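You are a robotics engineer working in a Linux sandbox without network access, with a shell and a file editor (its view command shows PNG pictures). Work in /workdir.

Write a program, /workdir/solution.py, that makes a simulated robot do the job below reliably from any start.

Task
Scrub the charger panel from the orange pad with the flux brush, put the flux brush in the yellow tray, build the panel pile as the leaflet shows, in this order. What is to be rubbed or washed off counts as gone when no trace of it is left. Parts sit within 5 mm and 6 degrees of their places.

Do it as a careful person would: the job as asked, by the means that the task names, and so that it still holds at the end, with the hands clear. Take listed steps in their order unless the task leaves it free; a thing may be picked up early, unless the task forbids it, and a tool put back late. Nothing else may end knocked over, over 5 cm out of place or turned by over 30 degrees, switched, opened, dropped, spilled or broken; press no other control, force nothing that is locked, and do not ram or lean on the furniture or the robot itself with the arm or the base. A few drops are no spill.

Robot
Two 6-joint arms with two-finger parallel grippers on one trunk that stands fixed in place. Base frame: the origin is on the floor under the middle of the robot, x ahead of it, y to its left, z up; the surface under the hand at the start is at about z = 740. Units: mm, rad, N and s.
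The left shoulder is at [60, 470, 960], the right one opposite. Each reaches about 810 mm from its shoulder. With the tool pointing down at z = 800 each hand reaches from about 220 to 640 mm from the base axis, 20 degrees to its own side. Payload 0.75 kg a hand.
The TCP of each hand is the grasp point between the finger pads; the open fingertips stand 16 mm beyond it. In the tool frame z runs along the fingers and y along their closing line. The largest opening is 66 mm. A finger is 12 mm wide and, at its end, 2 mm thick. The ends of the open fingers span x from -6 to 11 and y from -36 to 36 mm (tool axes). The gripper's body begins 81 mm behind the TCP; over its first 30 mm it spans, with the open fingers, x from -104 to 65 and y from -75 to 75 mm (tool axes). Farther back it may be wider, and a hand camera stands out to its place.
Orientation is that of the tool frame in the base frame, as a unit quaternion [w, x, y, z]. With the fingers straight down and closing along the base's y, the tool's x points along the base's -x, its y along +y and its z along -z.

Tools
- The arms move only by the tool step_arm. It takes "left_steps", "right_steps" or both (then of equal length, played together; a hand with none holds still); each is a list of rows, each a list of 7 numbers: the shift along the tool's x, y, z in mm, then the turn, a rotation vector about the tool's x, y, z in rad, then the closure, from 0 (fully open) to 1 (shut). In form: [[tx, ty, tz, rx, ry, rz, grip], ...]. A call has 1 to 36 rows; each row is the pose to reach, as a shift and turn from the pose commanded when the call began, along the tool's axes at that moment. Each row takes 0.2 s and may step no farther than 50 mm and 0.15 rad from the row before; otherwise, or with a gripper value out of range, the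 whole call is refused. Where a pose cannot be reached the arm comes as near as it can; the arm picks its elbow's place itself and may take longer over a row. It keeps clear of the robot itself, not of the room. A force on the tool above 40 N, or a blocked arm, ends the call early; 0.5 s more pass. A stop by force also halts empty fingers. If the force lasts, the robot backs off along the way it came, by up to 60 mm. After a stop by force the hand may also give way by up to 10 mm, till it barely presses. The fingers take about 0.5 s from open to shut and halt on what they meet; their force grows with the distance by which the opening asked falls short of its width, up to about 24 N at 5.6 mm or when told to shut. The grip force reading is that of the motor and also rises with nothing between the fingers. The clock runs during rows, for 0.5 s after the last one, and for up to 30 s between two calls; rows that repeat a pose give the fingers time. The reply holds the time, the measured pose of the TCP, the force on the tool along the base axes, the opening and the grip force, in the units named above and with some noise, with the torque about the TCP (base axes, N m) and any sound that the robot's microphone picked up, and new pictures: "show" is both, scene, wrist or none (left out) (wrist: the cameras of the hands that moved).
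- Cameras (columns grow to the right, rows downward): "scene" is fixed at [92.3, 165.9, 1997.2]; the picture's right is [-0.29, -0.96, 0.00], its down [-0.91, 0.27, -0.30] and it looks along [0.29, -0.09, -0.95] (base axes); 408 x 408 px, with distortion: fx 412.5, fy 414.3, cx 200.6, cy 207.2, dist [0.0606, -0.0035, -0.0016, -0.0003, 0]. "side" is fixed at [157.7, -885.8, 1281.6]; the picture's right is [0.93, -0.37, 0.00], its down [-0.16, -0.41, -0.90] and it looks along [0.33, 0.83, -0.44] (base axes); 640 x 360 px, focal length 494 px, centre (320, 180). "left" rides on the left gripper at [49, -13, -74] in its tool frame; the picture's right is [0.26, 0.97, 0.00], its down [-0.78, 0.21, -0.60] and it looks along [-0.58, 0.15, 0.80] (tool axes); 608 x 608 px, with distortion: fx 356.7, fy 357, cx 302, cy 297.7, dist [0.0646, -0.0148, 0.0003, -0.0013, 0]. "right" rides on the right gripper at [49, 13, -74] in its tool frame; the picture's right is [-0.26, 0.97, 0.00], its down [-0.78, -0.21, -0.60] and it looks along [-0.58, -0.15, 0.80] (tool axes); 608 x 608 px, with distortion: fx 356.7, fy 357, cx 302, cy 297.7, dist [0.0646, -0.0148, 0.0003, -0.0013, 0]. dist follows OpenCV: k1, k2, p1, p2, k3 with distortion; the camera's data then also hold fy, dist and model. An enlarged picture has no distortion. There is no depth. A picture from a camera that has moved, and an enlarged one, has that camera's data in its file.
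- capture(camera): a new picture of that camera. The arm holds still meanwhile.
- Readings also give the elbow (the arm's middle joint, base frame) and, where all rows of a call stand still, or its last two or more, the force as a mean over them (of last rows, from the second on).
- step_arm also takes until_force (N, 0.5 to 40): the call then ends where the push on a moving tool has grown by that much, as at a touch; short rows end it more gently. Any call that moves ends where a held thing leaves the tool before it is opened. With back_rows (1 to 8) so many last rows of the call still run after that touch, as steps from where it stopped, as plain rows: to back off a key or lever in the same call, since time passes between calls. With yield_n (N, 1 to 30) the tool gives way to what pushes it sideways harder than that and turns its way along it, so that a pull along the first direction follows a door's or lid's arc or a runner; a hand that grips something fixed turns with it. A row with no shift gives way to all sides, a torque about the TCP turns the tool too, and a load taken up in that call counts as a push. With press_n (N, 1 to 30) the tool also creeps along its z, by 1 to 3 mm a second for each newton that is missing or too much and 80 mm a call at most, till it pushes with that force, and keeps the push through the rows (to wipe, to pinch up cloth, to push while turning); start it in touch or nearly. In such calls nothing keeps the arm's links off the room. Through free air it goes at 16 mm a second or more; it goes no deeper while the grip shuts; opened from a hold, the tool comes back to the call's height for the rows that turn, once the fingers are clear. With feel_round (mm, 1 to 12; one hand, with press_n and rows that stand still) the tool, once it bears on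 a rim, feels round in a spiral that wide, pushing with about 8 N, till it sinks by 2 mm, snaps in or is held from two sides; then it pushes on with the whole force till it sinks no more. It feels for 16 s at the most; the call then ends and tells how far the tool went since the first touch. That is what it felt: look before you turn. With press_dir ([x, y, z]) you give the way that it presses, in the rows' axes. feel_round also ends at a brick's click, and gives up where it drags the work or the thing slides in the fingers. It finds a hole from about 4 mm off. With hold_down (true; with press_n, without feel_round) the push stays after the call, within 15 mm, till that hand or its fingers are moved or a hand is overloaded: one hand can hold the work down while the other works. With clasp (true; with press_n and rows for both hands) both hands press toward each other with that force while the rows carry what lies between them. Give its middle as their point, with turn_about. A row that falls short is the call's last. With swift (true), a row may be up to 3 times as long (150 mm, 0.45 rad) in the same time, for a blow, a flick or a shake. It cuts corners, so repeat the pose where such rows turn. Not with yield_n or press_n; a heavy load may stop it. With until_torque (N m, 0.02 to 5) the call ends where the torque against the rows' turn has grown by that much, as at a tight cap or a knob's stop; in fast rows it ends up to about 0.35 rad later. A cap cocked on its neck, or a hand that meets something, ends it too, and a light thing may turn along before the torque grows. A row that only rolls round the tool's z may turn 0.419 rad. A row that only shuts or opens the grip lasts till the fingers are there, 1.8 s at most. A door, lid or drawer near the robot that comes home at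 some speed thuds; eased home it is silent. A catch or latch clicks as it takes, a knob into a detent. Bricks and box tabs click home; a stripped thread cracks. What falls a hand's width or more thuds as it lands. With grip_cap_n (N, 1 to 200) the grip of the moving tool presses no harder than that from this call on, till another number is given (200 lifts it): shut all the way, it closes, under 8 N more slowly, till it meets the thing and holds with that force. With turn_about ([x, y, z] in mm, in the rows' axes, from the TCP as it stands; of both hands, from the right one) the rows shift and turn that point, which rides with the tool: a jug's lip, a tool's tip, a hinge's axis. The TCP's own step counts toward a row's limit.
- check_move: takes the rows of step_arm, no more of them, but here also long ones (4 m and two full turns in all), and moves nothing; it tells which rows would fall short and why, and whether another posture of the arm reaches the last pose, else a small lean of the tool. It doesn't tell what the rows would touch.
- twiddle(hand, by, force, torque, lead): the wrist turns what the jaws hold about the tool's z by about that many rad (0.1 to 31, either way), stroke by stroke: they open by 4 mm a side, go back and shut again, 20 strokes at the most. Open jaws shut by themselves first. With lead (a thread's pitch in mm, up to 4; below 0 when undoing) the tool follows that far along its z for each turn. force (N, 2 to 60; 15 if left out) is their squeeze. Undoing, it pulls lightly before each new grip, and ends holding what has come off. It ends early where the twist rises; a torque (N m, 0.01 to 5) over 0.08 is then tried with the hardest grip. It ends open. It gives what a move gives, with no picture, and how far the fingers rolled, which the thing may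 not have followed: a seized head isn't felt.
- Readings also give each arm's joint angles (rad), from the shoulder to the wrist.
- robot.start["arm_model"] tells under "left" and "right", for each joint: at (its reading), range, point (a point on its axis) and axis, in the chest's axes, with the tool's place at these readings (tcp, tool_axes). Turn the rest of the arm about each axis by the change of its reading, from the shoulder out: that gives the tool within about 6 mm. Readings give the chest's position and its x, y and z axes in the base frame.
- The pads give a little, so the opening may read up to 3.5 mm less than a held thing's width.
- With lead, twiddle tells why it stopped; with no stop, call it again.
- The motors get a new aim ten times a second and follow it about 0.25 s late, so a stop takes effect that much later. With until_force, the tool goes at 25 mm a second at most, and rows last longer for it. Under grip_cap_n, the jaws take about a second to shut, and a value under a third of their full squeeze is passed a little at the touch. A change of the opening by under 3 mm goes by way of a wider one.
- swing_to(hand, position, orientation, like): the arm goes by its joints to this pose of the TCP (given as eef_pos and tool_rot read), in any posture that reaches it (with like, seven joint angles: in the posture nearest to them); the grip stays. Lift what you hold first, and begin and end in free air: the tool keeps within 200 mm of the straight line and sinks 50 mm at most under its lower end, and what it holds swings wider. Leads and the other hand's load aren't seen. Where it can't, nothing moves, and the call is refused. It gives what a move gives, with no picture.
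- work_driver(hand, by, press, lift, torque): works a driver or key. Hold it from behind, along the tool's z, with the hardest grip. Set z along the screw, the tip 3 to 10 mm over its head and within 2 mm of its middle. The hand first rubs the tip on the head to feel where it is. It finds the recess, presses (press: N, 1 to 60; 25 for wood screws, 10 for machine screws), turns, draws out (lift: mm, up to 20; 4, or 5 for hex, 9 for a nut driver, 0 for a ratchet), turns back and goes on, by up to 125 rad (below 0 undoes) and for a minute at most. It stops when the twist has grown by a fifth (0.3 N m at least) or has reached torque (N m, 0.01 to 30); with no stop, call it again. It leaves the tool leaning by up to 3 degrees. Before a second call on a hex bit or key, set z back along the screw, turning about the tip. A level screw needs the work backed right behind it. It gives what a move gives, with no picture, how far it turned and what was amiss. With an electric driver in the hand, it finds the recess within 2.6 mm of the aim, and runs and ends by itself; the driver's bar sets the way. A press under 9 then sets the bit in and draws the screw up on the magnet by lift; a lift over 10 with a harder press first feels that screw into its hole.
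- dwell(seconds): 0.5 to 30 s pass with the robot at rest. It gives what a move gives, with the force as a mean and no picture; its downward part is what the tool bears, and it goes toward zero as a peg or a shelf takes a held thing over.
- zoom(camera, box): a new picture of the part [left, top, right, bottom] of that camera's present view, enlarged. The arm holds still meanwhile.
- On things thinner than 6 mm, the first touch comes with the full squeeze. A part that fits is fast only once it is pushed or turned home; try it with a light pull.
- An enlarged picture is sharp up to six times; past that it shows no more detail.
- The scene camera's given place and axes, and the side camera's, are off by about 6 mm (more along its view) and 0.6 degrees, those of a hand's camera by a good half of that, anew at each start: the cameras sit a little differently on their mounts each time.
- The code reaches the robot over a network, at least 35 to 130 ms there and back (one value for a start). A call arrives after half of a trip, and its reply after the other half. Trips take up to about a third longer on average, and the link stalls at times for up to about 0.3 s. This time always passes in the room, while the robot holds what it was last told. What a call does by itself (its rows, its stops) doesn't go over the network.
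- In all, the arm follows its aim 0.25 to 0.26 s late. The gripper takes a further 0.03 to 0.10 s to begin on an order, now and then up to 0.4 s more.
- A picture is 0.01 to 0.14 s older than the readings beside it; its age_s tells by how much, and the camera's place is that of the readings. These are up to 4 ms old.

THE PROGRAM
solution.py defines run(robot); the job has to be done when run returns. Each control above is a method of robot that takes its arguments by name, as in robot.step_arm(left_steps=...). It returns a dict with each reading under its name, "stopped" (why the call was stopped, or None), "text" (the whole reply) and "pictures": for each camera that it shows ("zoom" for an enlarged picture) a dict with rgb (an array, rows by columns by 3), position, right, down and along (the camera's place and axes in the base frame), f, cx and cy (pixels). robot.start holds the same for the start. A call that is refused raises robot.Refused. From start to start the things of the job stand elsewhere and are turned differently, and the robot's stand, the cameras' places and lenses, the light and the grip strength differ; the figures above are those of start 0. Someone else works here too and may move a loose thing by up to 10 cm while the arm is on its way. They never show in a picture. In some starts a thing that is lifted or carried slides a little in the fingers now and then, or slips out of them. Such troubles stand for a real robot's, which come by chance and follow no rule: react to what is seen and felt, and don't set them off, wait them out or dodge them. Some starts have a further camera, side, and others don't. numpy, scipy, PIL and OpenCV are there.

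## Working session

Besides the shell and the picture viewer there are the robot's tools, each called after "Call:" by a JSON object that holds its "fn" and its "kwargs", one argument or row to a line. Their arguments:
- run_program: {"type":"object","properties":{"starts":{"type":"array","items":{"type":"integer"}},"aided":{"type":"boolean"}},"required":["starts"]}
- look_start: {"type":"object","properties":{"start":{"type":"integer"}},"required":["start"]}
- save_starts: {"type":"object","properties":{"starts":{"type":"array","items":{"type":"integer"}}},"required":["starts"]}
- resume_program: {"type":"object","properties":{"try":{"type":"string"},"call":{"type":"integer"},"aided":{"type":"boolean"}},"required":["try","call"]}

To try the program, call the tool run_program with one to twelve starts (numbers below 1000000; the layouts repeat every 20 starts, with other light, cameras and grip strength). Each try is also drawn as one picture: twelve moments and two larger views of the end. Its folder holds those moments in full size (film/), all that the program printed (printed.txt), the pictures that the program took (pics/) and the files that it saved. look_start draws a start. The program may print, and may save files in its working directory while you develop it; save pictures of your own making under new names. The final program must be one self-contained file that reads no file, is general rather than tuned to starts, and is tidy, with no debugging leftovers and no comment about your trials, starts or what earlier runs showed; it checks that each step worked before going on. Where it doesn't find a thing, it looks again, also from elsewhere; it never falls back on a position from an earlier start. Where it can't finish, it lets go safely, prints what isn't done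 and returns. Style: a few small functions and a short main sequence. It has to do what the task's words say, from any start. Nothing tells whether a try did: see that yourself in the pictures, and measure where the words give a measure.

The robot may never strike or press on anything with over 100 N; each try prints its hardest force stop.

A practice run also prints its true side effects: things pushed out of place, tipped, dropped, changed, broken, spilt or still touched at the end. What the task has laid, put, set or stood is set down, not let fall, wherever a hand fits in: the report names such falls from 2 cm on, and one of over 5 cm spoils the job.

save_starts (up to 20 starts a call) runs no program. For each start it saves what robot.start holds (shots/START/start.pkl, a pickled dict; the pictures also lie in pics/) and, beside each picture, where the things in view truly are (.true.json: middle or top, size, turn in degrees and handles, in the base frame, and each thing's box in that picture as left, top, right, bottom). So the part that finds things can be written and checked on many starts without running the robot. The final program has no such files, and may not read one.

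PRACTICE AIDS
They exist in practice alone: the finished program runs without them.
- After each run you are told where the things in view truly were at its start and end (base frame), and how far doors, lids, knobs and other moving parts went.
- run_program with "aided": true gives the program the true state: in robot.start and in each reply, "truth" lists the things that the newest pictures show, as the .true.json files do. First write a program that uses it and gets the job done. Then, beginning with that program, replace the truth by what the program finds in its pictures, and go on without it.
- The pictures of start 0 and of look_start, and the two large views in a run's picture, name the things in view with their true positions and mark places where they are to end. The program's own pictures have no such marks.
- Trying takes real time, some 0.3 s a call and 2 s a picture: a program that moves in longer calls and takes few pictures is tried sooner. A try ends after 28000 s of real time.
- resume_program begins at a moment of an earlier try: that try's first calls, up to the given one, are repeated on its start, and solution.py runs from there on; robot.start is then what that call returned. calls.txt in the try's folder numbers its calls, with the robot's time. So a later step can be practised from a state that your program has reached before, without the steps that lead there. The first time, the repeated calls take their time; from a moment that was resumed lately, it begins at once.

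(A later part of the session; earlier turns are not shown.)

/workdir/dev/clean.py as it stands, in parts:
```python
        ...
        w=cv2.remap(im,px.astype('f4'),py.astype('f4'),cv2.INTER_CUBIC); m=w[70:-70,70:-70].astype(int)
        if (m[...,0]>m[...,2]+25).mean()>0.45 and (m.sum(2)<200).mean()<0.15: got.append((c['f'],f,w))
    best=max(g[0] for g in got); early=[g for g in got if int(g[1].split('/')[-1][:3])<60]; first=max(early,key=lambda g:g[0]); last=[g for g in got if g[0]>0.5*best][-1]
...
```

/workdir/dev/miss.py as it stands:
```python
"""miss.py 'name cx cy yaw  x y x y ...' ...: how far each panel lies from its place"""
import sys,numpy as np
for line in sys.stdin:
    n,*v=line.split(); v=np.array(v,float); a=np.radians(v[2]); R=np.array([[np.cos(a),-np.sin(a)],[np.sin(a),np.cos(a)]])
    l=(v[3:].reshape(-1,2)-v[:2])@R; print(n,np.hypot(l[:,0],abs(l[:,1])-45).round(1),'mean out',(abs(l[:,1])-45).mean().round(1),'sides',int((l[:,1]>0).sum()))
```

View /tmp/clean.png

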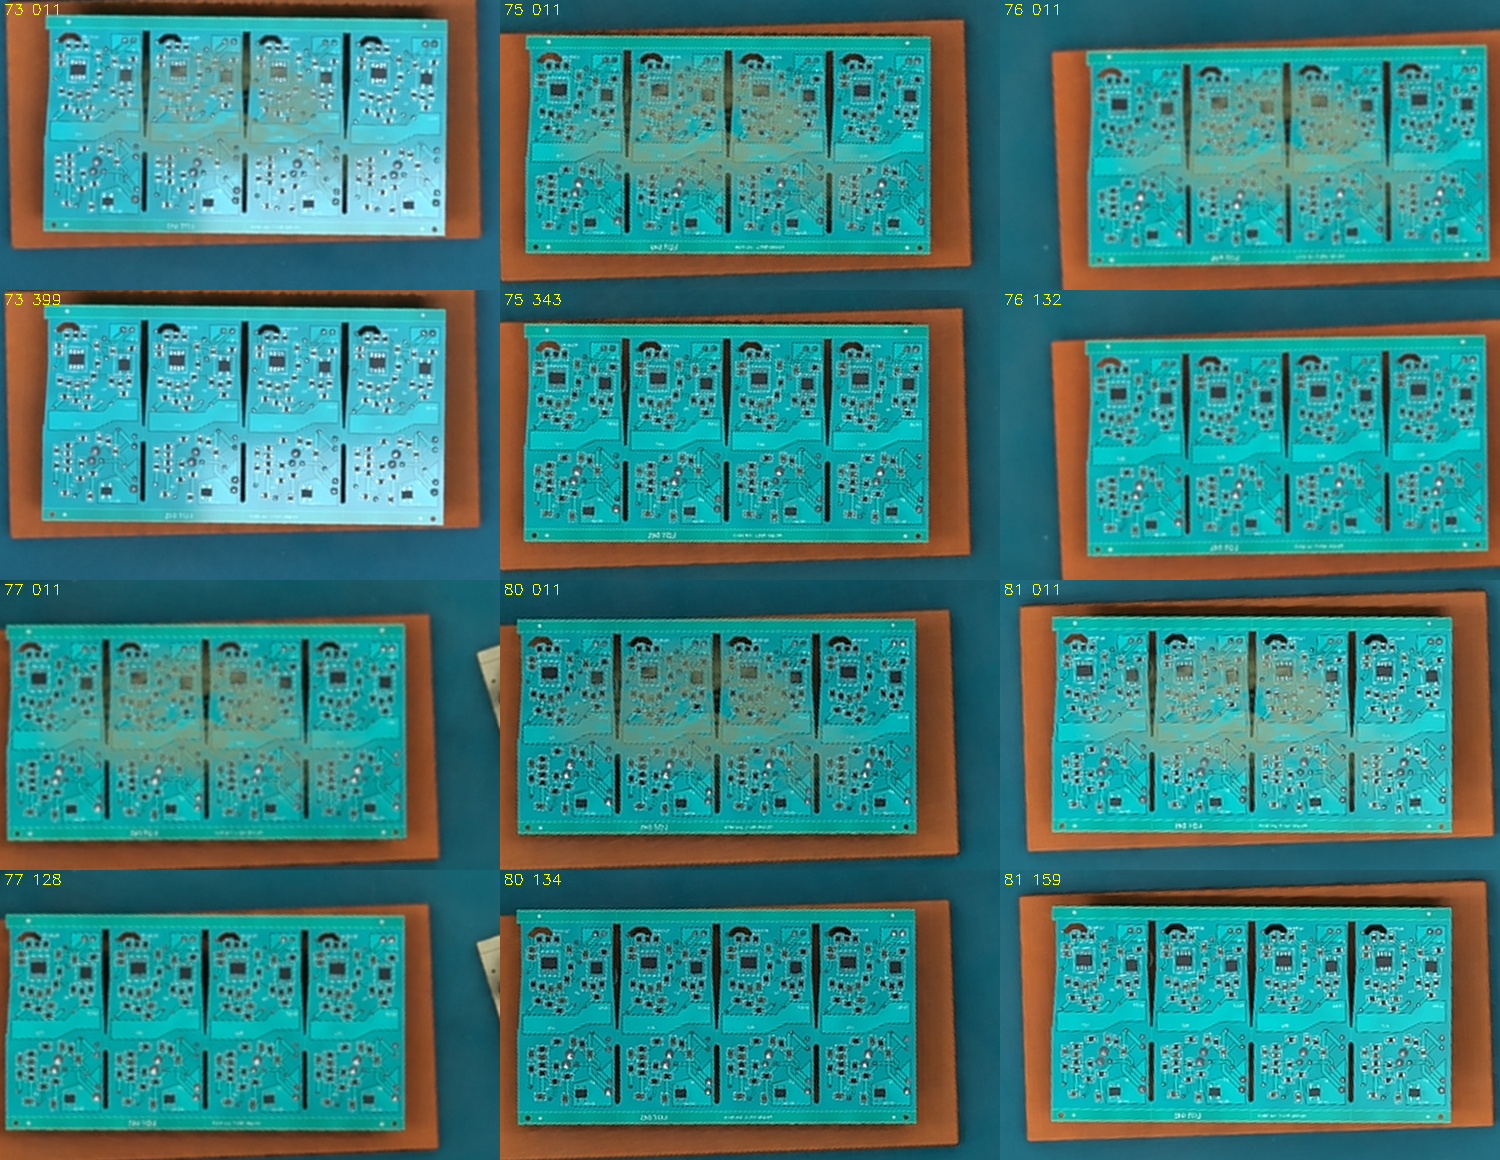

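Call:
{"fn": "run_program", "kwargs": {
  "starts": [82,83,84,87,88,89,90,91]
}}

```text
start 82: the program ran to its end; ended at 786 s after 448 calls; force stops 0; side effects: none; picture: runs/052_start82/film.png
truly, at the start (base frame, mm): flux brush middle [251.0, -192.0, 747.0], turned 90.0 degrees; charger panel middle [286.0, 70.0, 754.0], turned 94.0 degrees; yellow tray top [493.0, -335.0, 744.0], turned -90.0 degrees; panel carrier middle [480.0, 93.0, 778.0], turned -96.0 degrees; charger panel middle [390.0, -156.0, 749.0], turned -88.0 degrees; charger panel middle [563.0, -167.0, 749.0], turned -85.0 degrees; separator sheet middle [547.0, 447.0, 838.0], turned 5.0 degrees; charger panel middle [275.0, 306.0, 749.0], turned -102.0 degrees; charger panel middle [419.0, 322.0, 749.0], turned -104.0 degrees; separator sheet middle [544.0, 487.0, 838.0], turned 5.0 degrees; charger panel middle [565.0, 318.0, 749.0], turned -82.0 degrees; cardboard cover middle [540.0, 530.0, 838.0], turned 5.0 degrees; orange pad middle [286.0, 70.0, 742.0], turned -88.0 degrees; sheet holder middle [544.0, 490.0, 762.0], turned -85.0 degrees; yellow tray middle [493.0, -335.0, 750.0], turned -90.0 degrees; leaflet middle [749.0, 123.0, 873.0], turned -87.0 degrees
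truly, at the end (base frame, mm): flux brush middle [496.0, -336.0, 751.0], turned 178.0 degrees; charger panel middle [435.0, 98.0, 796.0], turned -96.0 degrees; yellow tray top [493.0, -335.0, 744.0], turned -90.0 degrees; panel carrier middle [480.0, 93.0, 778.0], turned -96.0 degrees; charger panel middle [433.0, 98.0, 775.0], turned -96.0 degrees; charger panel middle [528.0, 89.0, 796.0], turned -96.0 degrees; separator sheet middle [479.0, 94.0, 765.0], turned 84.0 degrees; charger panel middle [525.0, 89.0, 755.0], turned -96.0 degrees; charger panel middle [524.0, 89.0, 775.0], turned -96.0 degrees; separator sheet middle [479.0, 94.0, 785.0], turned -96.0 degrees; charger panel middle [434.0, 99.0, 755.0], turned -96.0 degrees; cardboard cover middle [478.0, 95.0, 807.0], turned -96.0 degrees
truly, parts that move: bottom third small parts cabinet drawer slides from 0 (shut) to 125 (open) mm: 0 at the start, 0 to 0 on the way, 0 at the end; bottom right small parts cabinet drawer slides from 0 (shut) to 125 (open) mm: 0 at the start, 0 to 0 on the way, 0 at the end; bottom left small parts cabinet drawer slides from 0 (shut) to 125 (open) mm: 0 at the start, 0 to 0 on the way, 0 at the end; third left small parts cabinet drawer slides from 0 (shut) to 125 (open) mm: 0 at the start, 0 to 0 on the way, 0 at the end; bottom second small parts cabinet drawer slides from 0 (shut) to 125 (open) mm: 0 at the start, 0 to 0 on the way, 0 at the end
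The panel is scrubbed, the brush lies in the tray and the pile is built.

start 83: the program ran to its end; ended at 1160 s after 649 calls; force stops 0; side effects: none; picture: runs/052_start83/film.png
truly, at the start (base frame, mm): flux brush middle [369.0, -303.0, 747.0], turned 103.0 degrees; charger panel middle [385.0, -81.0, 754.0], turned 88.0 degrees; yellow tray top [621.0, -478.0, 744.0], turned -74.0 degrees; panel carrier middle [584.0, -54.0, 778.0], turned -90.0 degrees; charger panel middle [520.0, -286.0, 749.0], turned -93.0 degrees; charger panel middle [660.0, -270.0, 749.0], turned -74.0 degrees; separator sheet middle [469.0, 282.0, 838.0], turned -1.0 degrees; charger panel middle [374.0, 152.0, 749.0], turned -106.0 degrees; charger panel middle [514.0, 173.0, 749.0], turned -91.0 degrees; separator sheet middle [470.0, 322.0, 838.0], turned -1.0 degrees; charger panel middle [686.0, 168.0, 749.0], turned -100.0 degrees; cardboard cover middle [470.0, 366.0, 838.0], turned -1.0 degrees; orange pad middle [385.0, -81.0, 742.0], turned -94.0 degrees; sheet holder middle [470.0, 326.0, 762.0], turned -91.0 degrees; yellow tray middle [621.0, -478.0, 750.0], turned -74.0 degrees
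truly, at the end (base frame, mm): flux brush middle [627.0, -476.0, 751.0], turned -165.0 degrees; charger panel middle [536.0, -54.0, 796.0], turned -91.0 degrees; yellow tray top [621.0, -478.0, 744.0], turned -74.0 degrees; panel carrier middle [584.0, -54.0, 778.0], turned -90.0 degrees; charger panel middle [536.0, -53.0, 755.0], turned -90.0 degrees; charger panel middle [630.0, -53.0, 755.0], turned -91.0 degrees; separator sheet middle [583.0, -53.0, 765.0], turned -90.0 degrees; charger panel middle [629.0, -54.0, 775.0], turned -91.0 degrees; charger panel middle [630.0, -56.0, 796.0], turned -90.0 degrees; separator sheet middle [585.0, -53.0, 785.0], turned -90.0 degrees; charger panel middle [539.0, -51.0, 775.0], turned -90.0 degrees; cardboard cover middle [583.0, -54.0, 807.0], turned -90.0 degrees
truly, parts that move: bottom right small parts cabinet drawer slides from 0 (shut) to 125 (open) mm: 0 at the start, 0 to 0 on the way, 0 at the end; bottom second small parts cabinet drawer slides from 0 (shut) to 125 (open) mm: 0 at the start, 0 to 0 on the way, 0 at the end; bottom left small parts cabinet drawer slides from 0 (shut) to 125 (open) mm: 0 at the start, 0 to 0 on the way, 0 at the end
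Trouble: the left arm stopped: stopped in row 7 (left hand): the held thing left the tool; the commanded pose is now the measured one.
Trouble: the right arm stopped: stopped in row 11 (right hand): the held thing left the tool; the commanded pose is now the measured one.
The panel is scrubbed, the brush lies in the tray and the pile is built.

start 84: the program ran to its end; ended at 895 s after 521 calls; force stops 0; side effects: none; picture: runs/052_start84/film.png
truly, at the start (base frame, mm): flux brush middle [226.0, -330.0, 747.0], turned 79.0 degrees; charger panel middle [233.0, 0.0, 754.0], turned 92.0 degrees; yellow tray top [492.0, -427.0, 744.0], turned -102.0 degrees; panel carrier middle [418.0, 0.0, 778.0], turned -87.0 degrees; charger panel middle [347.0, -233.0, 749.0], turned -90.0 degrees; charger panel middle [470.0, -229.0, 749.0], turned -85.0 degrees; separator sheet middle [323.0, 336.0, 838.0], turned 7.0 degrees; charger panel middle [249.0, 193.0, 749.0], turned -92.0 degrees; charger panel middle [353.0, 215.0, 749.0], turned -89.0 degrees; separator sheet middle [318.0, 375.0, 838.0], turned 7.0 degrees; charger panel middle [599.0, 207.0, 749.0], turned -168.0 degrees; cardboard cover middle [312.0, 418.0, 838.0], turned 7.0 degrees; orange pad middle [233.0, 0.0, 742.0], turned -90.0 degrees; sheet holder middle [318.0, 379.0, 762.0], turned -83.0 degrees; leaflet middle [694.0, -90.0, 873.0], turned -84.0 degrees; bottom left small parts cabinet drawer middle [765.0, -4.0, 1079.0], slid to 0.0 (shut 0.0, open 125.0)
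truly, at the end (base frame, mm): flux brush middle [491.0, -427.0, 751.0], turned 167.0 degrees; charger panel middle [373.0, -5.0, 796.0], turned -86.0 degrees; yellow tray top [492.0, -427.0, 744.0], turned -102.0 degrees; panel carrier middle [418.0, 0.0, 778.0], turned -87.0 degrees; charger panel middle [464.0, 2.0, 775.0], turned -87.0 degrees; charger panel middle [465.0, 4.0, 755.0], turned -86.0 degrees; separator sheet middle [419.0, 0.0, 765.0], turned -87.0 degrees; charger panel middle [373.0, -3.0, 775.0], turned -87.0 degrees; charger panel middle [372.0, -2.0, 755.0], turned -87.0 degrees; separator sheet middle [419.0, 1.0, 785.0], turned -87.0 degrees; charger panel middle [464.0, 2.0, 796.0], turned -87.0 degrees; cardboard cover middle [417.0, 0.0, 807.0], turned -87.0 degrees; sheet holder middle [318.0, 379.0, 762.0], turned -83.0 degrees
truly, parts that move: bottom left small parts cabinet drawer slides from 0 (shut) to 125 (open) mm: 0 at the start, 0 to 0 on the way, 0 at the end; third left small parts cabinet drawer slides from 0 (shut) to 125 (open) mm: 0 at the start, 0 to 0 on the way, 0 at the end; bottom third small parts cabinet drawer slides from 0 (shut) to 125 (open) mm: 0 at the start, 0 to 0 on the way, 0 at the end; bottom right small parts cabinet drawer slides from 0 (shut) to 125 (open) mm: 0 at the start, 0 to 0 on the way, 0 at the end; bottom second small parts cabinet drawer slides from 0 (shut) to 125 (open) mm: 0 at the start, 0 to 0 on the way, 0 at the end
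Trouble: the panel is not where it was.
The panel is scrubbed, the brush lies in the tray and the pile is built.

start 87: the program ran to its end; ended at 1618 s after 1043 calls; force stops 0; side effects: none; picture: runs/052_start87/film.png
truly, at the start (base frame, mm): flux brush middle [362.0, -289.0, 747.0], turned 92.0 degrees; charger panel middle [388.0, -10.0, 754.0], turned 92.0 degrees; yellow tray top [582.0, -428.0, 744.0], turned -102.0 degrees; panel carrier middle [560.0, -7.0, 778.0], turned -88.0 degrees; charger panel middle [478.0, -248.0, 749.0], turned -93.0 degrees; charger panel middle [624.0, -229.0, 749.0], turned -97.0 degrees; separator sheet middle [586.0, 335.0, 838.0], turned 7.0 degrees; charger panel middle [367.0, 263.0, 749.0], turned -91.0 degrees; charger panel middle [502.0, 206.0, 749.0], turned -93.0 degrees; separator sheet middle [582.0, 375.0, 838.0], turned 7.0 degrees; charger panel middle [626.0, 207.0, 749.0], turned -96.0 degrees; cardboard cover middle [576.0, 418.0, 838.0], turned 7.0 degrees; orange pad middle [388.0, -10.0, 742.0], turned -90.0 degrees; parts bin middle [755.0, 950.0, 1010.0], turned -90.0 degrees
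truly, at the end (base frame, mm): flux brush middle [586.0, -431.0, 751.0], turned 166.0 degrees; charger panel middle [515.0, -9.0, 796.0], turned -88.0 degrees; yellow tray top [582.0, -428.0, 744.0], turned -102.0 degrees; panel carrier middle [561.0, -6.0, 778.0], turned -88.0 degrees; charger panel middle [609.0, -6.0, 796.0], turned -88.0 degrees; charger panel middle [608.0, -5.0, 755.0], turned -88.0 degrees; separator sheet middle [560.0, -7.0, 765.0], turned -88.0 degrees; charger panel middle [515.0, -10.0, 775.0], turned -88.0 degrees; charger panel middle [606.0, -3.0, 775.0], turned -88.0 degrees; separator sheet middle [560.0, -5.0, 785.0], turned -88.0 degrees; charger panel middle [515.0, -7.0, 755.0], turned -88.0 degrees; cardboard cover middle [559.0, -5.0, 807.0], turned -88.0 degrees
truly, parts that move: bottom left small parts cabinet drawer slides from 0 (shut) to 125 (open) mm: 0 at the start, 0 to 0 on the way, 0 at the end; bottom right small parts cabinet drawer slides from 0 (shut) to 125 (open) mm: 0 at the start, 0 to 0 on the way, 0 at the end; bottom third small parts cabinet drawer slides from 0 (shut) to 125 (open) mm: 0 at the start, 0 to 0 on the way, 0 at the end; bottom second small parts cabinet drawer slides from 0 (shut) to 125 (open) mm: 0 at the start, 0 to 0 on the way, 0 at the end
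Trouble: the panel is not where it was.
Trouble: the right arm stopped: stopped in row 12 (right hand): the held thing left the tool; the commanded pose is now the measured one.
Trouble: the right arm stopped: stopped in row 12 (right hand): the held thing left the tool; the commanded pose is now the measured one.
The panel is scrubbed, the brush lies in the tray and the pile is built.

start 88: the program ran to its end; ended at 897 s after 536 calls; force stops 0; side effects: none; picture: runs/052_start88/film.png
truly, at the start (base frame, mm): flux brush middle [310.0, -171.0, 747.0], turned 89.0 degrees; charger panel middle [332.0, 99.0, 754.0], turned 99.0 degrees; yellow tray top [561.0, -311.0, 744.0], turned -81.0 degrees; panel carrier middle [557.0, 100.0, 778.0], turned -85.0 degrees; charger panel middle [419.0, -137.0, 749.0], turned -82.0 degrees; charger panel middle [607.0, -127.0, 749.0], turned -55.0 degrees; separator sheet middle [527.0, 439.0, 838.0], turned -11.0 degrees; charger panel middle [336.0, 419.0, 749.0], turned 100.0 degrees; charger panel middle [453.0, 315.0, 749.0], turned -89.0 degrees; separator sheet middle [535.0, 479.0, 838.0], turned -11.0 degrees; charger panel middle [573.0, 315.0, 749.0], turned -92.0 degrees; cardboard cover middle [543.0, 521.0, 838.0], turned -11.0 degrees; orange pad middle [332.0, 99.0, 742.0], turned -83.0 degrees; yellow tray middle [561.0, -311.0, 750.0], turned -81.0 degrees; sheet holder middle [535.0, 482.0, 762.0], turned -101.0 degrees
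truly, at the end (base frame, mm): flux brush middle [568.0, -313.0, 751.0], turned -173.0 degrees; charger panel middle [510.0, 97.0, 796.0], turned -85.0 degrees; yellow tray top [561.0, -311.0, 744.0], turned -81.0 degrees; panel carrier middle [557.0, 100.0, 778.0], turned -85.0 degrees; charger panel middle [509.0, 97.0, 775.0], turned -86.0 degrees; charger panel middle [602.0, 104.0, 796.0], turned -84.0 degrees; separator sheet middle [556.0, 100.0, 765.0], turned -85.0 degrees; charger panel middle [604.0, 105.0, 755.0], turned -84.0 degrees; charger panel middle [510.0, 96.0, 755.0], turned -85.0 degrees; separator sheet middle [555.0, 100.0, 785.0], turned -85.0 degrees; charger panel middle [603.0, 105.0, 775.0], turned -85.0 degrees; cardboard cover middle [555.0, 101.0, 807.0], turned 95.0 degrees
truly, parts that move: bottom third small parts cabinet drawer slides from 0 (shut) to 125 (open) mm: 0 at the start, 0 to 0 on the way, 0 at the end; bottom right small parts cabinet drawer slides from 0 (shut) to 125 (open) mm: 0 at the start, 0 to 0 on the way, 0 at the end; bottom left small parts cabinet drawer slides from 0 (shut) to 125 (open) mm: 0 at the start, 0 to 0 on the way, 0 at the end
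Trouble: the brush is not where it was.
The panel is scrubbed, the brush lies in the tray and the pile is built.

start 89: the program ran to its end; ended at 764 s after 436 calls; force stops 0; side effects: none; picture: runs/052_start89/film.png
truly, at the start (base frame, mm): flux brush middle [247.0, -269.0, 747.0], turned 90.0 degrees; charger panel middle [300.0, 2.0, 754.0], turned 78.0 degrees; yellow tray top [482.0, -450.0, 744.0], turned -83.0 degrees; panel carrier middle [517.0, -7.0, 778.0], turned -82.0 degrees; charger panel middle [356.0, -273.0, 749.0], turned -88.0 degrees; charger panel middle [482.0, -275.0, 749.0], turned -96.0 degrees; separator sheet middle [434.0, 345.0, 838.0], turned 6.0 degrees; charger panel middle [268.0, 287.0, 749.0], turned -90.0 degrees; charger panel middle [404.0, 223.0, 749.0], turned -82.0 degrees; separator sheet middle [430.0, 385.0, 838.0], turned 6.0 degrees; charger panel middle [543.0, 222.0, 749.0], turned -92.0 degrees; cardboard cover middle [425.0, 428.0, 838.0], turned 6.0 degrees; orange pad middle [300.0, 2.0, 742.0], turned -104.0 degrees; sheet holder middle [429.0, 388.0, 762.0], turned -84.0 degrees
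truly, at the end (base frame, mm): flux brush middle [480.0, -449.0, 751.0], turned -175.0 degrees; charger panel middle [471.0, -12.0, 796.0], turned -82.0 degrees; yellow tray top [482.0, -450.0, 744.0], turned -83.0 degrees; panel carrier middle [517.0, -7.0, 778.0], turned -82.0 degrees; charger panel middle [560.0, 0.0, 775.0], turned -83.0 degrees; charger panel middle [562.0, -1.0, 755.0], turned -82.0 degrees; separator sheet middle [516.0, -6.0, 765.0], turned -82.0 degrees; charger panel middle [561.0, 0.0, 796.0], turned -83.0 degrees; charger panel middle [472.0, -13.0, 775.0], turned -83.0 degrees; separator sheet middle [516.0, -6.0, 785.0], turned -82.0 degrees; charger panel middle [472.0, -14.0, 755.0], turned -82.0 degrees; cardboard cover middle [515.0, -6.0, 807.0], turned -82.0 degrees
truly, parts that move: bottom left small parts cabinet drawer slides from 0 (shut) to 125 (open) mm: 0 at the start, 0 to 0 on the way, 0 at the end; bottom right small parts cabinet drawer slides from 0 (shut) to 125 (open) mm: 0 at the start, 0 to 0 on the way, 0 at the end; bottom third small parts cabinet drawer slides from 0 (shut) to 125 (open) mm: 0 at the start, 0 to 0 on the way, 0 at the end; bottom second small parts cabinet drawer slides from 0 (shut) to 125 (open) mm: 0 at the start, 0 to 0 on the way, 0 at the end
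The panel is scrubbed, the brush lies in the tray and the pile is built.

start 90: the program ran to its end; ended at 981 s after 522 calls; force stops 0; side effects: none; picture: runs/052_start90/film.png
truly, at the start (base frame, mm): flux brush middle [302.0, -222.0, 747.0], turned 89.0 degrees; charger panel middle [350.0, 14.0, 754.0], turned 95.0 degrees; yellow tray top [483.0, -381.0, 744.0], turned -103.0 degrees; panel carrier middle [540.0, 40.0, 778.0], turned -101.0 degrees; charger panel middle [428.0, -200.0, 749.0], turned -87.0 degrees; charger panel middle [573.0, -193.0, 749.0], turned 71.0 degrees; separator sheet middle [409.0, 395.0, 838.0], turned -5.0 degrees; charger panel middle [327.0, 242.0, 749.0], turned -97.0 degrees; charger panel middle [446.0, 280.0, 749.0], turned -86.0 degrees; separator sheet middle [413.0, 435.0, 838.0], turned -5.0 degrees; charger panel middle [597.0, 302.0, 749.0], turned 82.0 degrees; cardboard cover middle [417.0, 478.0, 838.0], turned -5.0 degrees; orange pad middle [350.0, 14.0, 742.0], turned -87.0 degrees; yellow tray middle [483.0, -381.0, 750.0], turned -103.0 degrees
truly, at the end (base frame, mm): flux brush middle [483.0, -379.0, 751.0], turned 165.0 degrees; charger panel middle [495.0, 47.0, 796.0], turned -101.0 degrees; yellow tray top [483.0, -381.0, 744.0], turned -103.0 degrees; panel carrier middle [540.0, 40.0, 778.0], turned -101.0 degrees; charger panel middle [496.0, 50.0, 775.0], turned -101.0 degrees; charger panel middle [586.0, 32.0, 775.0], turned -101.0 degrees; separator sheet middle [539.0, 41.0, 765.0], turned 79.0 degrees; charger panel middle [495.0, 49.0, 755.0], turned -101.0 degrees; charger panel middle [587.0, 30.0, 755.0], turned -101.0 degrees; separator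 sheet middle [539.0, 41.0, 785.0], turned -101.0 degrees; charger panel middle [586.0, 31.0, 796.0], turned -101.0 degrees; cardboard cover middle [539.0, 41.0, 807.0], turned -101.0 degrees
truly, parts that move: bottom right small parts cabinet drawer slides from 0 (shut) to 125 (open) mm: 0 at the start, 0 to 0 on the way, 0 at the end; bottom left small parts cabinet drawer slides from 0 (shut) to 125 (open) mm: 0 at the start, 0 to 0 on the way, 0 at the end; bottom second small parts cabinet drawer slides from 0 (shut) to 125 (open) mm: 0 at the start, 0 to 0 on the way, 0 at the end; third left small parts cabinet drawer slides from 0 (shut) to 125 (open) mm: 0 at the start, 0 to 0 on the way, 0 at the end
Trouble: the panel is not where it was.
The panel is scrubbed, the brush lies in the tray and the pile is built.

start 91: the program ran to its end; ended at 1317 s after 730 calls; force stops 0; side effects: none; picture: runs/052_start91/film.png
truly, at the start (base frame, mm): flux brush middle [366.0, -367.0, 747.0], turned 94.0 degrees; charger panel middle [396.0, -86.0, 754.0], turned 86.0 degrees; yellow tray top [600.0, -484.0, 744.0], turned -100.0 degrees; panel carrier middle [592.0, -63.0, 778.0], turned -83.0 degrees; charger panel middle [511.0, -290.0, 749.0], turned -104.0 degrees; charger panel middle [638.0, -312.0, 749.0], turned 94.0 degrees; separator sheet middle [600.0, 292.0, 838.0], turned 4.0 degrees; charger panel middle [382.0, 155.0, 749.0], turned -83.0 degrees; charger panel middle [503.0, 163.0, 749.0], turned -93.0 degrees; separator sheet middle [597.0, 332.0, 838.0], turned 4.0 degrees; charger panel middle [622.0, 163.0, 749.0], turned -100.0 degrees; cardboard cover middle [594.0, 375.0, 838.0], turned 4.0 degrees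; orange pad middle [396.0, -86.0, 742.0], turned -96.0 degrees
truly, at the end (base frame, mm): flux brush middle [600.0, -486.0, 751.0], turned 168.0 degrees; charger panel middle [549.0, -71.0, 796.0], turned -83.0 degrees; yellow tray top [600.0, -484.0, 744.0], turned -100.0 degrees; panel carrier middle [592.0, -63.0, 778.0], turned -83.0 degrees; charger panel middle [638.0, -57.0, 755.0], turned -84.0 degrees; charger panel middle [639.0, -59.0, 796.0], turned -84.0 degrees; separator sheet middle [593.0, -63.0, 765.0], turned -84.0 degrees; charger panel middle [546.0, -69.0, 755.0], turned -84.0 degrees; charger panel middle [547.0, -70.0, 775.0], turned -84.0 degrees; separator sheet middle [591.0, -64.0, 785.0], turned -83.0 degrees; charger panel middle [639.0, -57.0, 775.0], turned -84.0 degrees; cardboard cover middle [591.0, -63.0, 807.0], turned -83.0 degrees
truly, parts that move: bottom third small parts cabinet drawer slides from 0 (shut) to 125 (open) mm: 0 at the start, 0 to 0 on the way, 0 at the end; bottom left small parts cabinet drawer slides from 0 (shut) to 125 (open) mm: 0 at the start, 0 to 0 on the way, 0 at the end; bottom second small parts cabinet drawer slides from 0 (shut) to 125 (open) mm: 0 at the start, 0 to 0 on the way, 0 at the end; bottom right small parts cabinet drawer slides from 0 (shut) to 125 (open) mm: 0 at the start, 0 to 0 on the way, 0 at the end
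The panel is scrubbed, the brush lies in the tray and the pile is built.
```

```bash
cd /workdir && python dev/miss.py <<'E'
82 480 93 -96 435 98 433 98 528 89 525 89 524 89 434 99
83 584 -54 -90 536 -54 536 -53 630 -53 629 -54 630 -56 539 -51
84 418 0 -87 373 -5 464 2 465 4 373 -3 372 -2 464 2
87 561 -6 -88 515 -9 609 -6 608 -5 515 -10 606 -3 515 -7
88 557 100 -85 510 97 509 97 602 104 604 105 510 96 603 105
89 517 -7 -82 471 -12 560 0 562 -1 561 0 472 -13 472 -14
90 540 40 -101 495 47 496 50 586 32 495 49 587 30 586 31
91 592 -63 -83 549 -71 638 -57 639 -59 546 -69 547 -70 639 -57
E
python dev/clean.py /tmp/clean.png 052 '82 286 70 94' '83 385 -81 88' '84 233 0 92' '87 388 -10 92' '88 332 99 99' '89 300 2 78' '90 350 14 95' '91 396 -86 86'; cat runs/052_start87/printed.txt runs/052_start83/printed.txt
```

```text
82 [0.4 2.3 3.3 0.7 1.  1.8] mean out 1.1 sides 3
83 [3.  3.2 1.4 0.  2.2 3. ] mean out 1.3 sides 3
84 [2.6 1.1 2.6 0.6 1.1 1.1] mean out 0.9 sides 3
87 [1.8 3.4 2.1 2.6 1.4 1.2] mean out 1.4 sides 3
88 [2.4 3.3 0.2 2.4 2.2 1.6] mean out 1.8 sides 3
89 [1.9 1.7 0.5 0.9 0.5 0.9] mean out 0.1 sides 3
90 [1.8 1.4 1.9 0.9 3.2 1.9] mean out 1.3 sides 3
91 [3.  1.4 2.8 1.4 1.6 2.4] mean out 1.1 sides 3
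Trouble: the panel is not where it was.
Trouble: the right arm stopped: stopped in row 12 (right hand): the held thing left the tool; the commanded pose is now the measured one.
Trouble: the right arm stopped: stopped in row 12 (right hand): the held thing left the tool; the commanded pose is now the measured one.
The panel is scrubbed, the brush lies in the tray and the pile is built.
Trouble: the left arm stopped: stopped in row 7 (left hand): the held thing left the tool; the commanded pose is now the measured one.
Trouble: the right arm stopped: stopped in row 11 (right hand): the held thing left the tool; the commanded pose is now the measured one.
The panel is scrubbed, the brush lies in the tray and the pile is built.
```

View /tmp/clean.png

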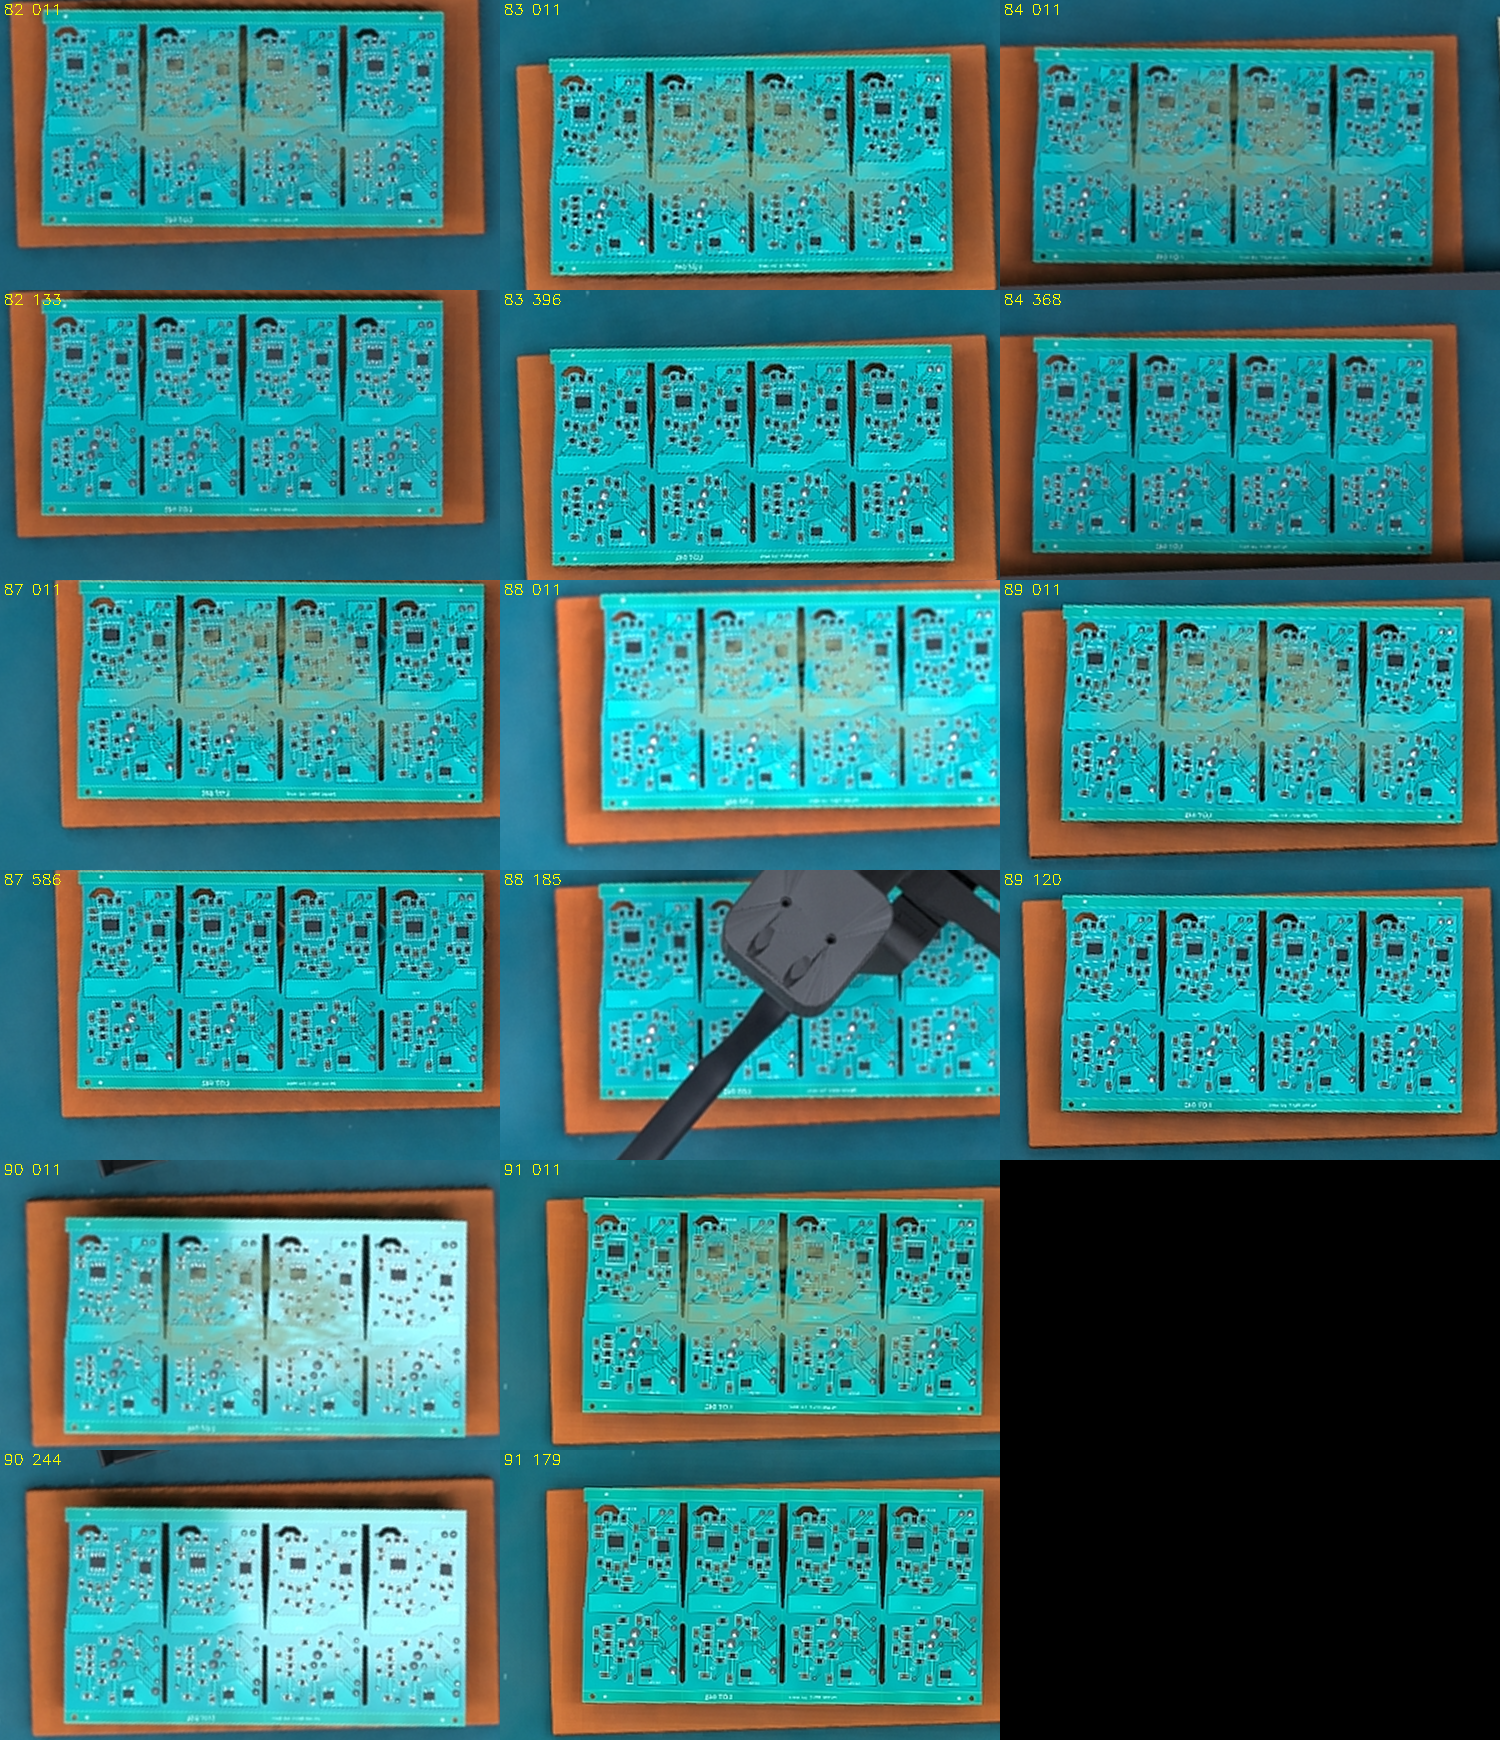

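View /workdir/runs/052_start87/film.png

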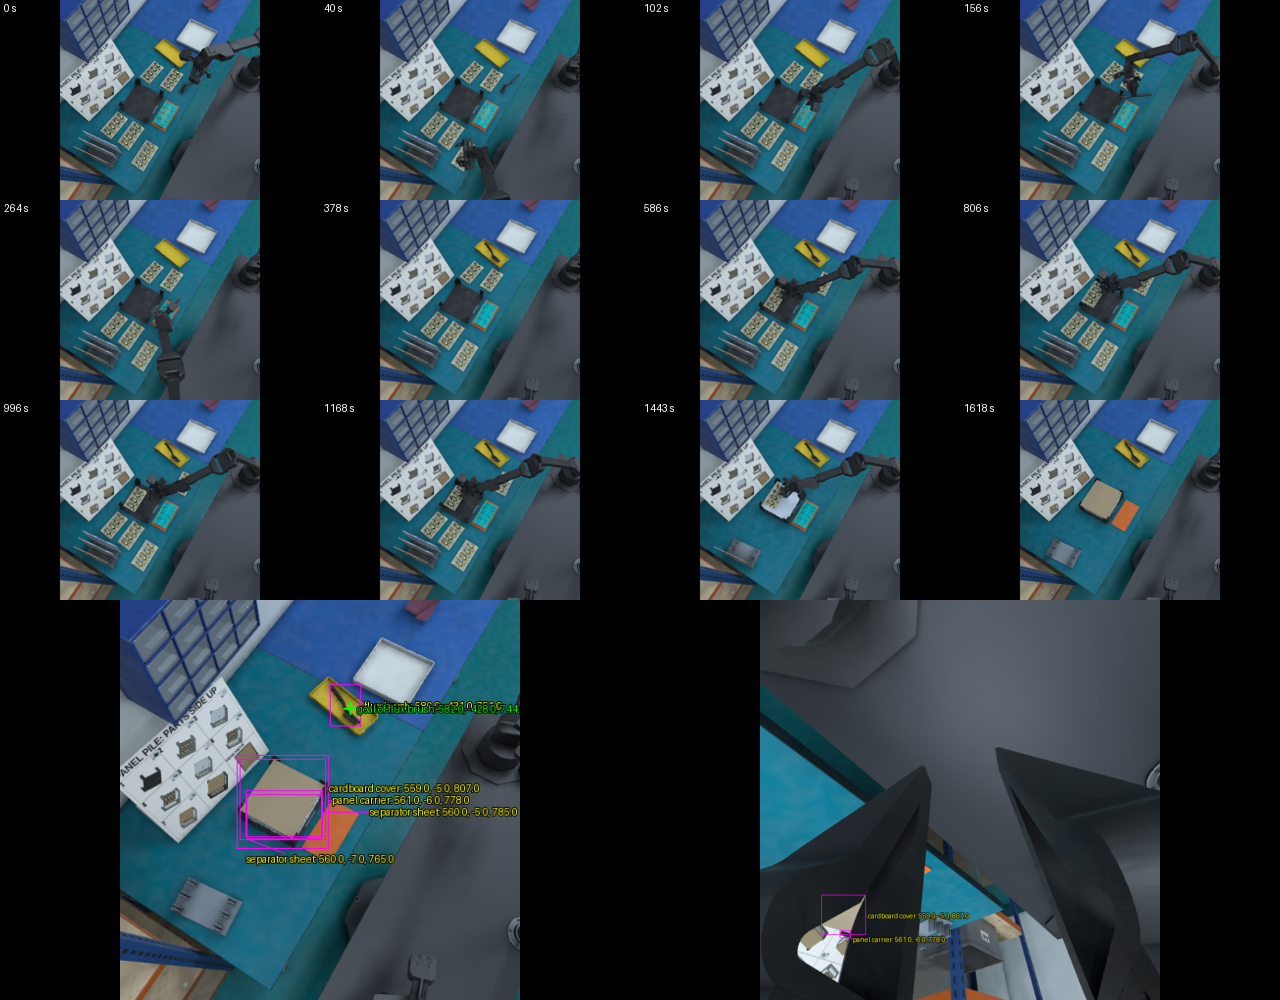

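```bash
cd /workdir && sed -i 's/and (m.sum(2)<200).mean()<0.15/and (m.max(2)-m.min(2)<28).mean()<0.3/' dev/clean.py && python dev/clean.py /tmp/clean.png 052 '88 332 99 99' && cat src/i_pile.py src/j_main.py
```

```text
# ---------------------------------------------------------------- the pile

def leaflet():
    """The parts of the pile from the bottom up, each with its pose in the carrier; the panels keep 1 mm farther out, clear of each other."""
    floor = FLOOR
    for sheet in ('separator', 'separator', 'cover'):
        yield 'panel', pose((0, 46, floor))
        yield 'panel', pose((0, -46, floor))
        yield sheet, pose((0, 0, floor + LAYER + THICK[sheet] / 2))
        floor += LAYER + THICK[sheet]


def next_place(cell, further=0):
    """The kind of the pile's next part, or of a later one, and its pose."""
    kind, local = list(leaflet())[len(cell.pile) + further]
    return kind, cell.one('carrier').T @ local


def plan_turning(cell, panel, target):
    """The best way to lay a panel parts up on a free spot by its edge, if possible where it can go on to the target."""
    options, plans = lift_options(cell, panel, panel_pinches())[:24], []
    for spot in itertools.islice(free_spots(cell, panel), 250 if options else 0):
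        onward = None
        for cost, arm, pinch, lift in options:
            more, tilt, steep = best_laying(cell, arm, pinch, spot, cell.blocks(arm, [panel]), 30 * DEG)
            if more < np.inf:
                onward = onward or min(best_hold(cell, panel, hold_costs(cell, panel, spot) + target)[0], 80)
                plans.append((cost + more + onward, onward < 80, arm, pinch, lift, spot, tilt, steep))
        if sum(plan[1] for plan in plans) > 12:
            break
    return min(plans, key=lambda plan: plan[0])[2:] if plans else None


def turn_over(cell, panel, arm, pinch, lift, spot, tilt, steep):
    SAY('turn', arm.hand, pinch, lift / DEG, twist(spot), tilt / DEG, steep / DEG)
    lift_by_edge(cell, arm, panel, pinch, lift)
    lay(cell, arm, pinch, spot, tilt, steep)
    arm.park()
    if not follow_up(cell, [panel]):
        raise Trouble('the panel does not lie where it was laid')


def hooks(carrier):
    """Ways to hook the shut fingers into a corner post, as (tool pose, outward direction, lean)."""
    for corner, lean, side in itertools.product(rect(0, 0, 162, 148), np.array([0, 10, 20]) * DEG, (1, -1)):
        way = carrier.T[:3, :2] @ corner / np.linalg.norm(corner)
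        yield axes(apply(carrier.T, (*corner, 72)), -UP - way * np.tan(lean), way * side) @ pose((-2.5, 0, 4)), way, lean


def pull_nearer(cell, carrier):
    """Draw the carrier about 3 cm toward a shoulder, if possible where nothing lies in its way."""
    load, plans = [thing for thing in cell.all('carrier', *RESTING) if in_carrier(cell, thing)], []
    back, half = cell.blocks(without=load)
    for arm, (T, way, lean) in itertools.product(cell.arms, hooks(carrier)):
        pulled = apply(carrier.T, carrier.shell(12)) + 40 * way
        gap = min(room(arm, [raised(T, 40), raised(T, 20), T], cell.blocks(arm), opening=0),
                  room(arm, [T, pose(52 * way) @ T], cell.blocks(arm, load), opening=0))
        cost = np.linalg.norm(pulled.mean(0) - links(arm.hand, arm.q)[0]) + lean * 30 + 2 * max(8 - gap, 0)
        if gap > 1.5:
            plans.append((cost + 50 * (gaps(level(pulled, 0)[None], (back[1:], half[1:]))[0] < 3), arm, T, way))
    if not plans:
        raise Trouble('the carrier is out of reach')
    _, arm, T, way = min(plans, key=lambda plan: plan[0])
    SAY('pull', arm.hand, twist(T), way)
    arm.travel(raised(T, 45), within=2, opening=0)
    check_below(cell, arm, carrier.T[:3, 3])
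    arm.glide(T, pace=0.25)
    NOTE('hooked', arm, T)
    arm.glide(pose(52 * way) @ T, pace=0.12)
    NOTE('pulled', arm, pose(52 * way) @ T)
    shift(load, pose(25 * way))
    arm.glide(pose(32 * way) @ T, pose(32 * way) @ raised(T, 45), pace=0.25)
    arm.park()
    refresh(cell)


def choose(cell, loose, goals):
    """The next thing to do to fill one of the places with a loose panel, as (function, panel, further arguments).
    First comes a panel that lies on others or off its place in the carrier, last the scrubbed one."""
    def nearest(panel):
        return min(goals, key=lambda goal: distance(panel.T, goal))

    astray = [p for p in loose if in_carrier(cell, p) or p.fallen]
    astray = sorted(astray, key=lambda p: 10 * apply(p.T, p.shell())[:, 2].max() + distance(p.T, nearest(p)))[-1:]
    goal = nearest(astray[0]) if astray else goals[0]
    across = raised(goal, 20) @ pose((0, -2 * apply(inv(cell.one('carrier').T), goal[:3, 3])[1], 0))
    face_up, plans = [panel for panel in astray or loose if panel.T[2, 2] > 0], []
    hiding = hiding_costs(cell, loose[0], goal)
    for panel in face_up:
        start = hold_costs(cell, panel, panel.T)
        cost, arm, hold = best_hold(cell, panel, start + hold_costs(cell, panel, goal) + hiding)
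        plans.append((cost + 15 * np.isfinite(start + hold_costs(cell, panel, across)).any(), panel, arm, hold, goal))
    if plans and min(plan[0] for plan in plans) < np.inf:
        return move, *min(plans, key=lambda plan: plan[0])[1:]
    target = hold_costs(cell, (astray or loose)[0], goal) + hiding
    if np.isinf(target).all() and goal[0, 3] > 560:
        return pull_nearer, cell.one('carrier')
    for panel in face_up:
        if plan := plan_hop(cell, panel, target):
            return move, panel, *plan[1:]
    for panel in sorted([panel for panel in astray or loose if panel.fallen or panel not in face_up], key=lambda p: -distance(p.T, cell.one('pad').T)):
        if plan := plan_turning(cell, panel, target):
            return turn_over, panel, *plan
    raise Trouble('no way to bring a panel to the carrier')


def in_carrier(cell, thing):
    return distance(thing.T, cell.one('carrier').T) < 130


def in_place(thing, goal, within):
    offs = [twist(inv(T) @ thing.T) for T in ([goal] if thing.kind == 'panel' else sheet_goals(goal))]
    return any(np.linalg.norm(off[:3]) < within and np.linalg.norm(off[3:]) < 2 * DEG for off in offs)


def lies_well(cell, panel, goal, slack):
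    """Whether a panel lies in its place, 1 mm inward of the goal, and in its own half of the carrier."""
    back = inv(cell.one('carrier').T)
    side = np.sign((back @ goal)[1, 3])
    return in_place(panel, goal @ pose((0, -side, 0)), 3.2 + slack) and (side * apply(back @ panel.T, panel.shell())[:, 1]).min() > -slack


def look_into_carrier(cell):
    """See from above where the carrier is, and the parts on top of the pile."""
    carrier = cell.one('carrier')
    view = cell.close_up([carrier])
    for things in [[carrier] + cell.pile] + [[part] for part in cell.but(cell.pile) if part.kind in RESTING and in_carrier(cell, part)]:
        if not follow_up(cell, things, view):
            raise Trouble(f'the {things[0].kind} is not where it was')
        SAY('off', things[0].kind, twist(inv(carrier.T) @ things[0].T) / spread(1, 1))
    TRUE(cell)


def add_panels(cell):
    """Lay two panels side by side; one that lies off its place is taken up and laid again."""
    for turn in range(10):
        loose, places = [panel for panel in cell.all('panel') if panel not in cell.pile], [next_place(cell, k)[1] for k in (0, 1)]
        laid = [next((panel for panel in loose if lies_well(cell, panel, T, min(turn, 5) / 10)), None) for T in places]
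        if all(laid):
            return cell.pile.extend(laid)
        action, thing, *arguments = choose(cell, [p for p in loose if p not in laid], [T for T, p in zip(places, laid) if not p])
        SAY('next', action.__name__, twist(thing.T).round(1), [a.hand if isinstance(a, Arm) else round(a.cost) if isinstance(a, Hold) else '' for a in arguments])
        action(cell, thing, *arguments)
        look_into_carrier(cell)
    raise Trouble('the panels do not lie in their places')


def add_sheet(cell):
    """Lay the next sheet; one that lies off its place is taken up and laid again."""
    kind, goal = next_place(cell)
    sheet = min([sheet for sheet in cell.all(kind) if sheet not in cell.pile], key=lambda sheet: (not sheet.fallen, distance(sheet.T, goal)))
    if not in_place(sheet, goal, 4.5):
        move_sheet(cell, sheet, goal)
    look_into_carrier(cell)
    sheet.fallen = not in_place(sheet, next_place(cell)[1], 4.5)
    if sheet.fallen:
        raise Trouble(f'the {kind} does not lie in its place')
    cell.pile.append(sheet)


def build(cell, count):
    """Add to the pile till it has so many parts."""
    while len(cell.pile) < count:
        (add_sheet if len(cell.pile) % 3 else add_panels)(cell)


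# ---------------------------------------------------------------- the job

def prepare(cell):
    for arm in cell.arms:
        stow(arm)
    calibrate(cell, survey(cell))


def last_look(cell):
    refresh(cell)
    build(cell, 9)
    put_brush_away(cell)


def forget(arm):
    """What has slipped out of the fingers is first looked for where it was taken."""
    if arm.held:
        arm.held.T, arm.held.fallen, arm.held = arm.came_from, True, None


def withdraw(arm):
    """Take the hand out of its work and out of the picture, with whatever it still holds well."""
    if np.abs(arm.q - PARKED).max() < 0.15:
        return
    if holding(arm):
        way = [raised(arm.tool, height) for height in (60, 30)]
    else:
        forget(arm)
        arm.grip(min(WIDE, max(arm.opening, arm.reading('grip_width') + 8)))
        way = [backed(arm.tool, length) for length in (35, 20)]
    for T in [T for T in way if inverse(arm.hand, T, SLACK) is not None][:1]:
        arm.glide(T, pace=0.2)
    arm.park()


def put_down(cell, arm):
    """Set what the hand holds back where it came from; lay a pinched plate flat in the next best place."""
    if isinstance(arm.hold, Hold):
        arm = by_the_neck(cell, arm) if arm.held.kind == 'brush' else arm
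        carry(cell, arm, arm.came_from)
        return set_down(cell, arm, arm.came_from)
    is_panel, blocks = arm.held.kind == 'panel', cell.blocks(arm, [arm.held])
    for goal in free_spots(cell, arm.held) if is_panel else sheet_goals(next_place(cell)[1]):
        cost, tilt, steep = best_laying(cell, arm, arm.hold, goal, blocks, (30 if is_panel else 22) * DEG)
        if cost < np.inf:
            return lay(cell, arm, arm.hold, goal, tilt, steep)
    raise Trouble(f'no place to lay the {arm.held.kind} down')


def recover(cell):
    """Look at everything anew, and end with empty hands out of the way."""
    for arm in sorted(cell.arms, key=holding):
        withdraw(arm)
    try:
        if cell.calibrated:
            refresh(cell)
    finally:
        for arm in cell.arms:
            if holding(arm):
                put_down(cell, arm)
            forget(arm)
        for arm in cell.arms:
            arm.park()


def persist(cell, step, tries=5):
    """Do a step, and begin it again after a trouble; tells whether it got done."""
    for attempt in range(tries + 1):
        try:
            if attempt:
                recover(cell)
            else:
                cell.earlier = cell.overview()
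            if attempt < tries:
                step(cell)
                return True
        except (Trouble, ValueError, cv2.error) as trouble:
            print(f'Trouble: {trouble}.')
    return False


def run(robot):
    cell = Cell(robot)
    steps = [(prepare, 'finding the things'), (scrub, 'scrubbing the panel'), (put_brush_away, 'putting the brush in the tray')]
    steps += [(partial(build, count=count), f'laying the {parts}') for count, parts in (
        (2, 'lowest panels'), (3, 'first separator'), (5, 'middle panels'), (6, 'second separator'), (8, 'top panels'), (9, 'cover'))]
    steps.append((last_look, 'checking that all has stayed in its place'))
    for number, (step, _) in enumerate(steps):
        STEP(cell, number)
        if not persist(cell, step):
            return print('Not done:', '; '.join(name for _, name in steps[number:]))
    print('The panel is scrubbed, the brush lies in the tray and the pile is built.')
```

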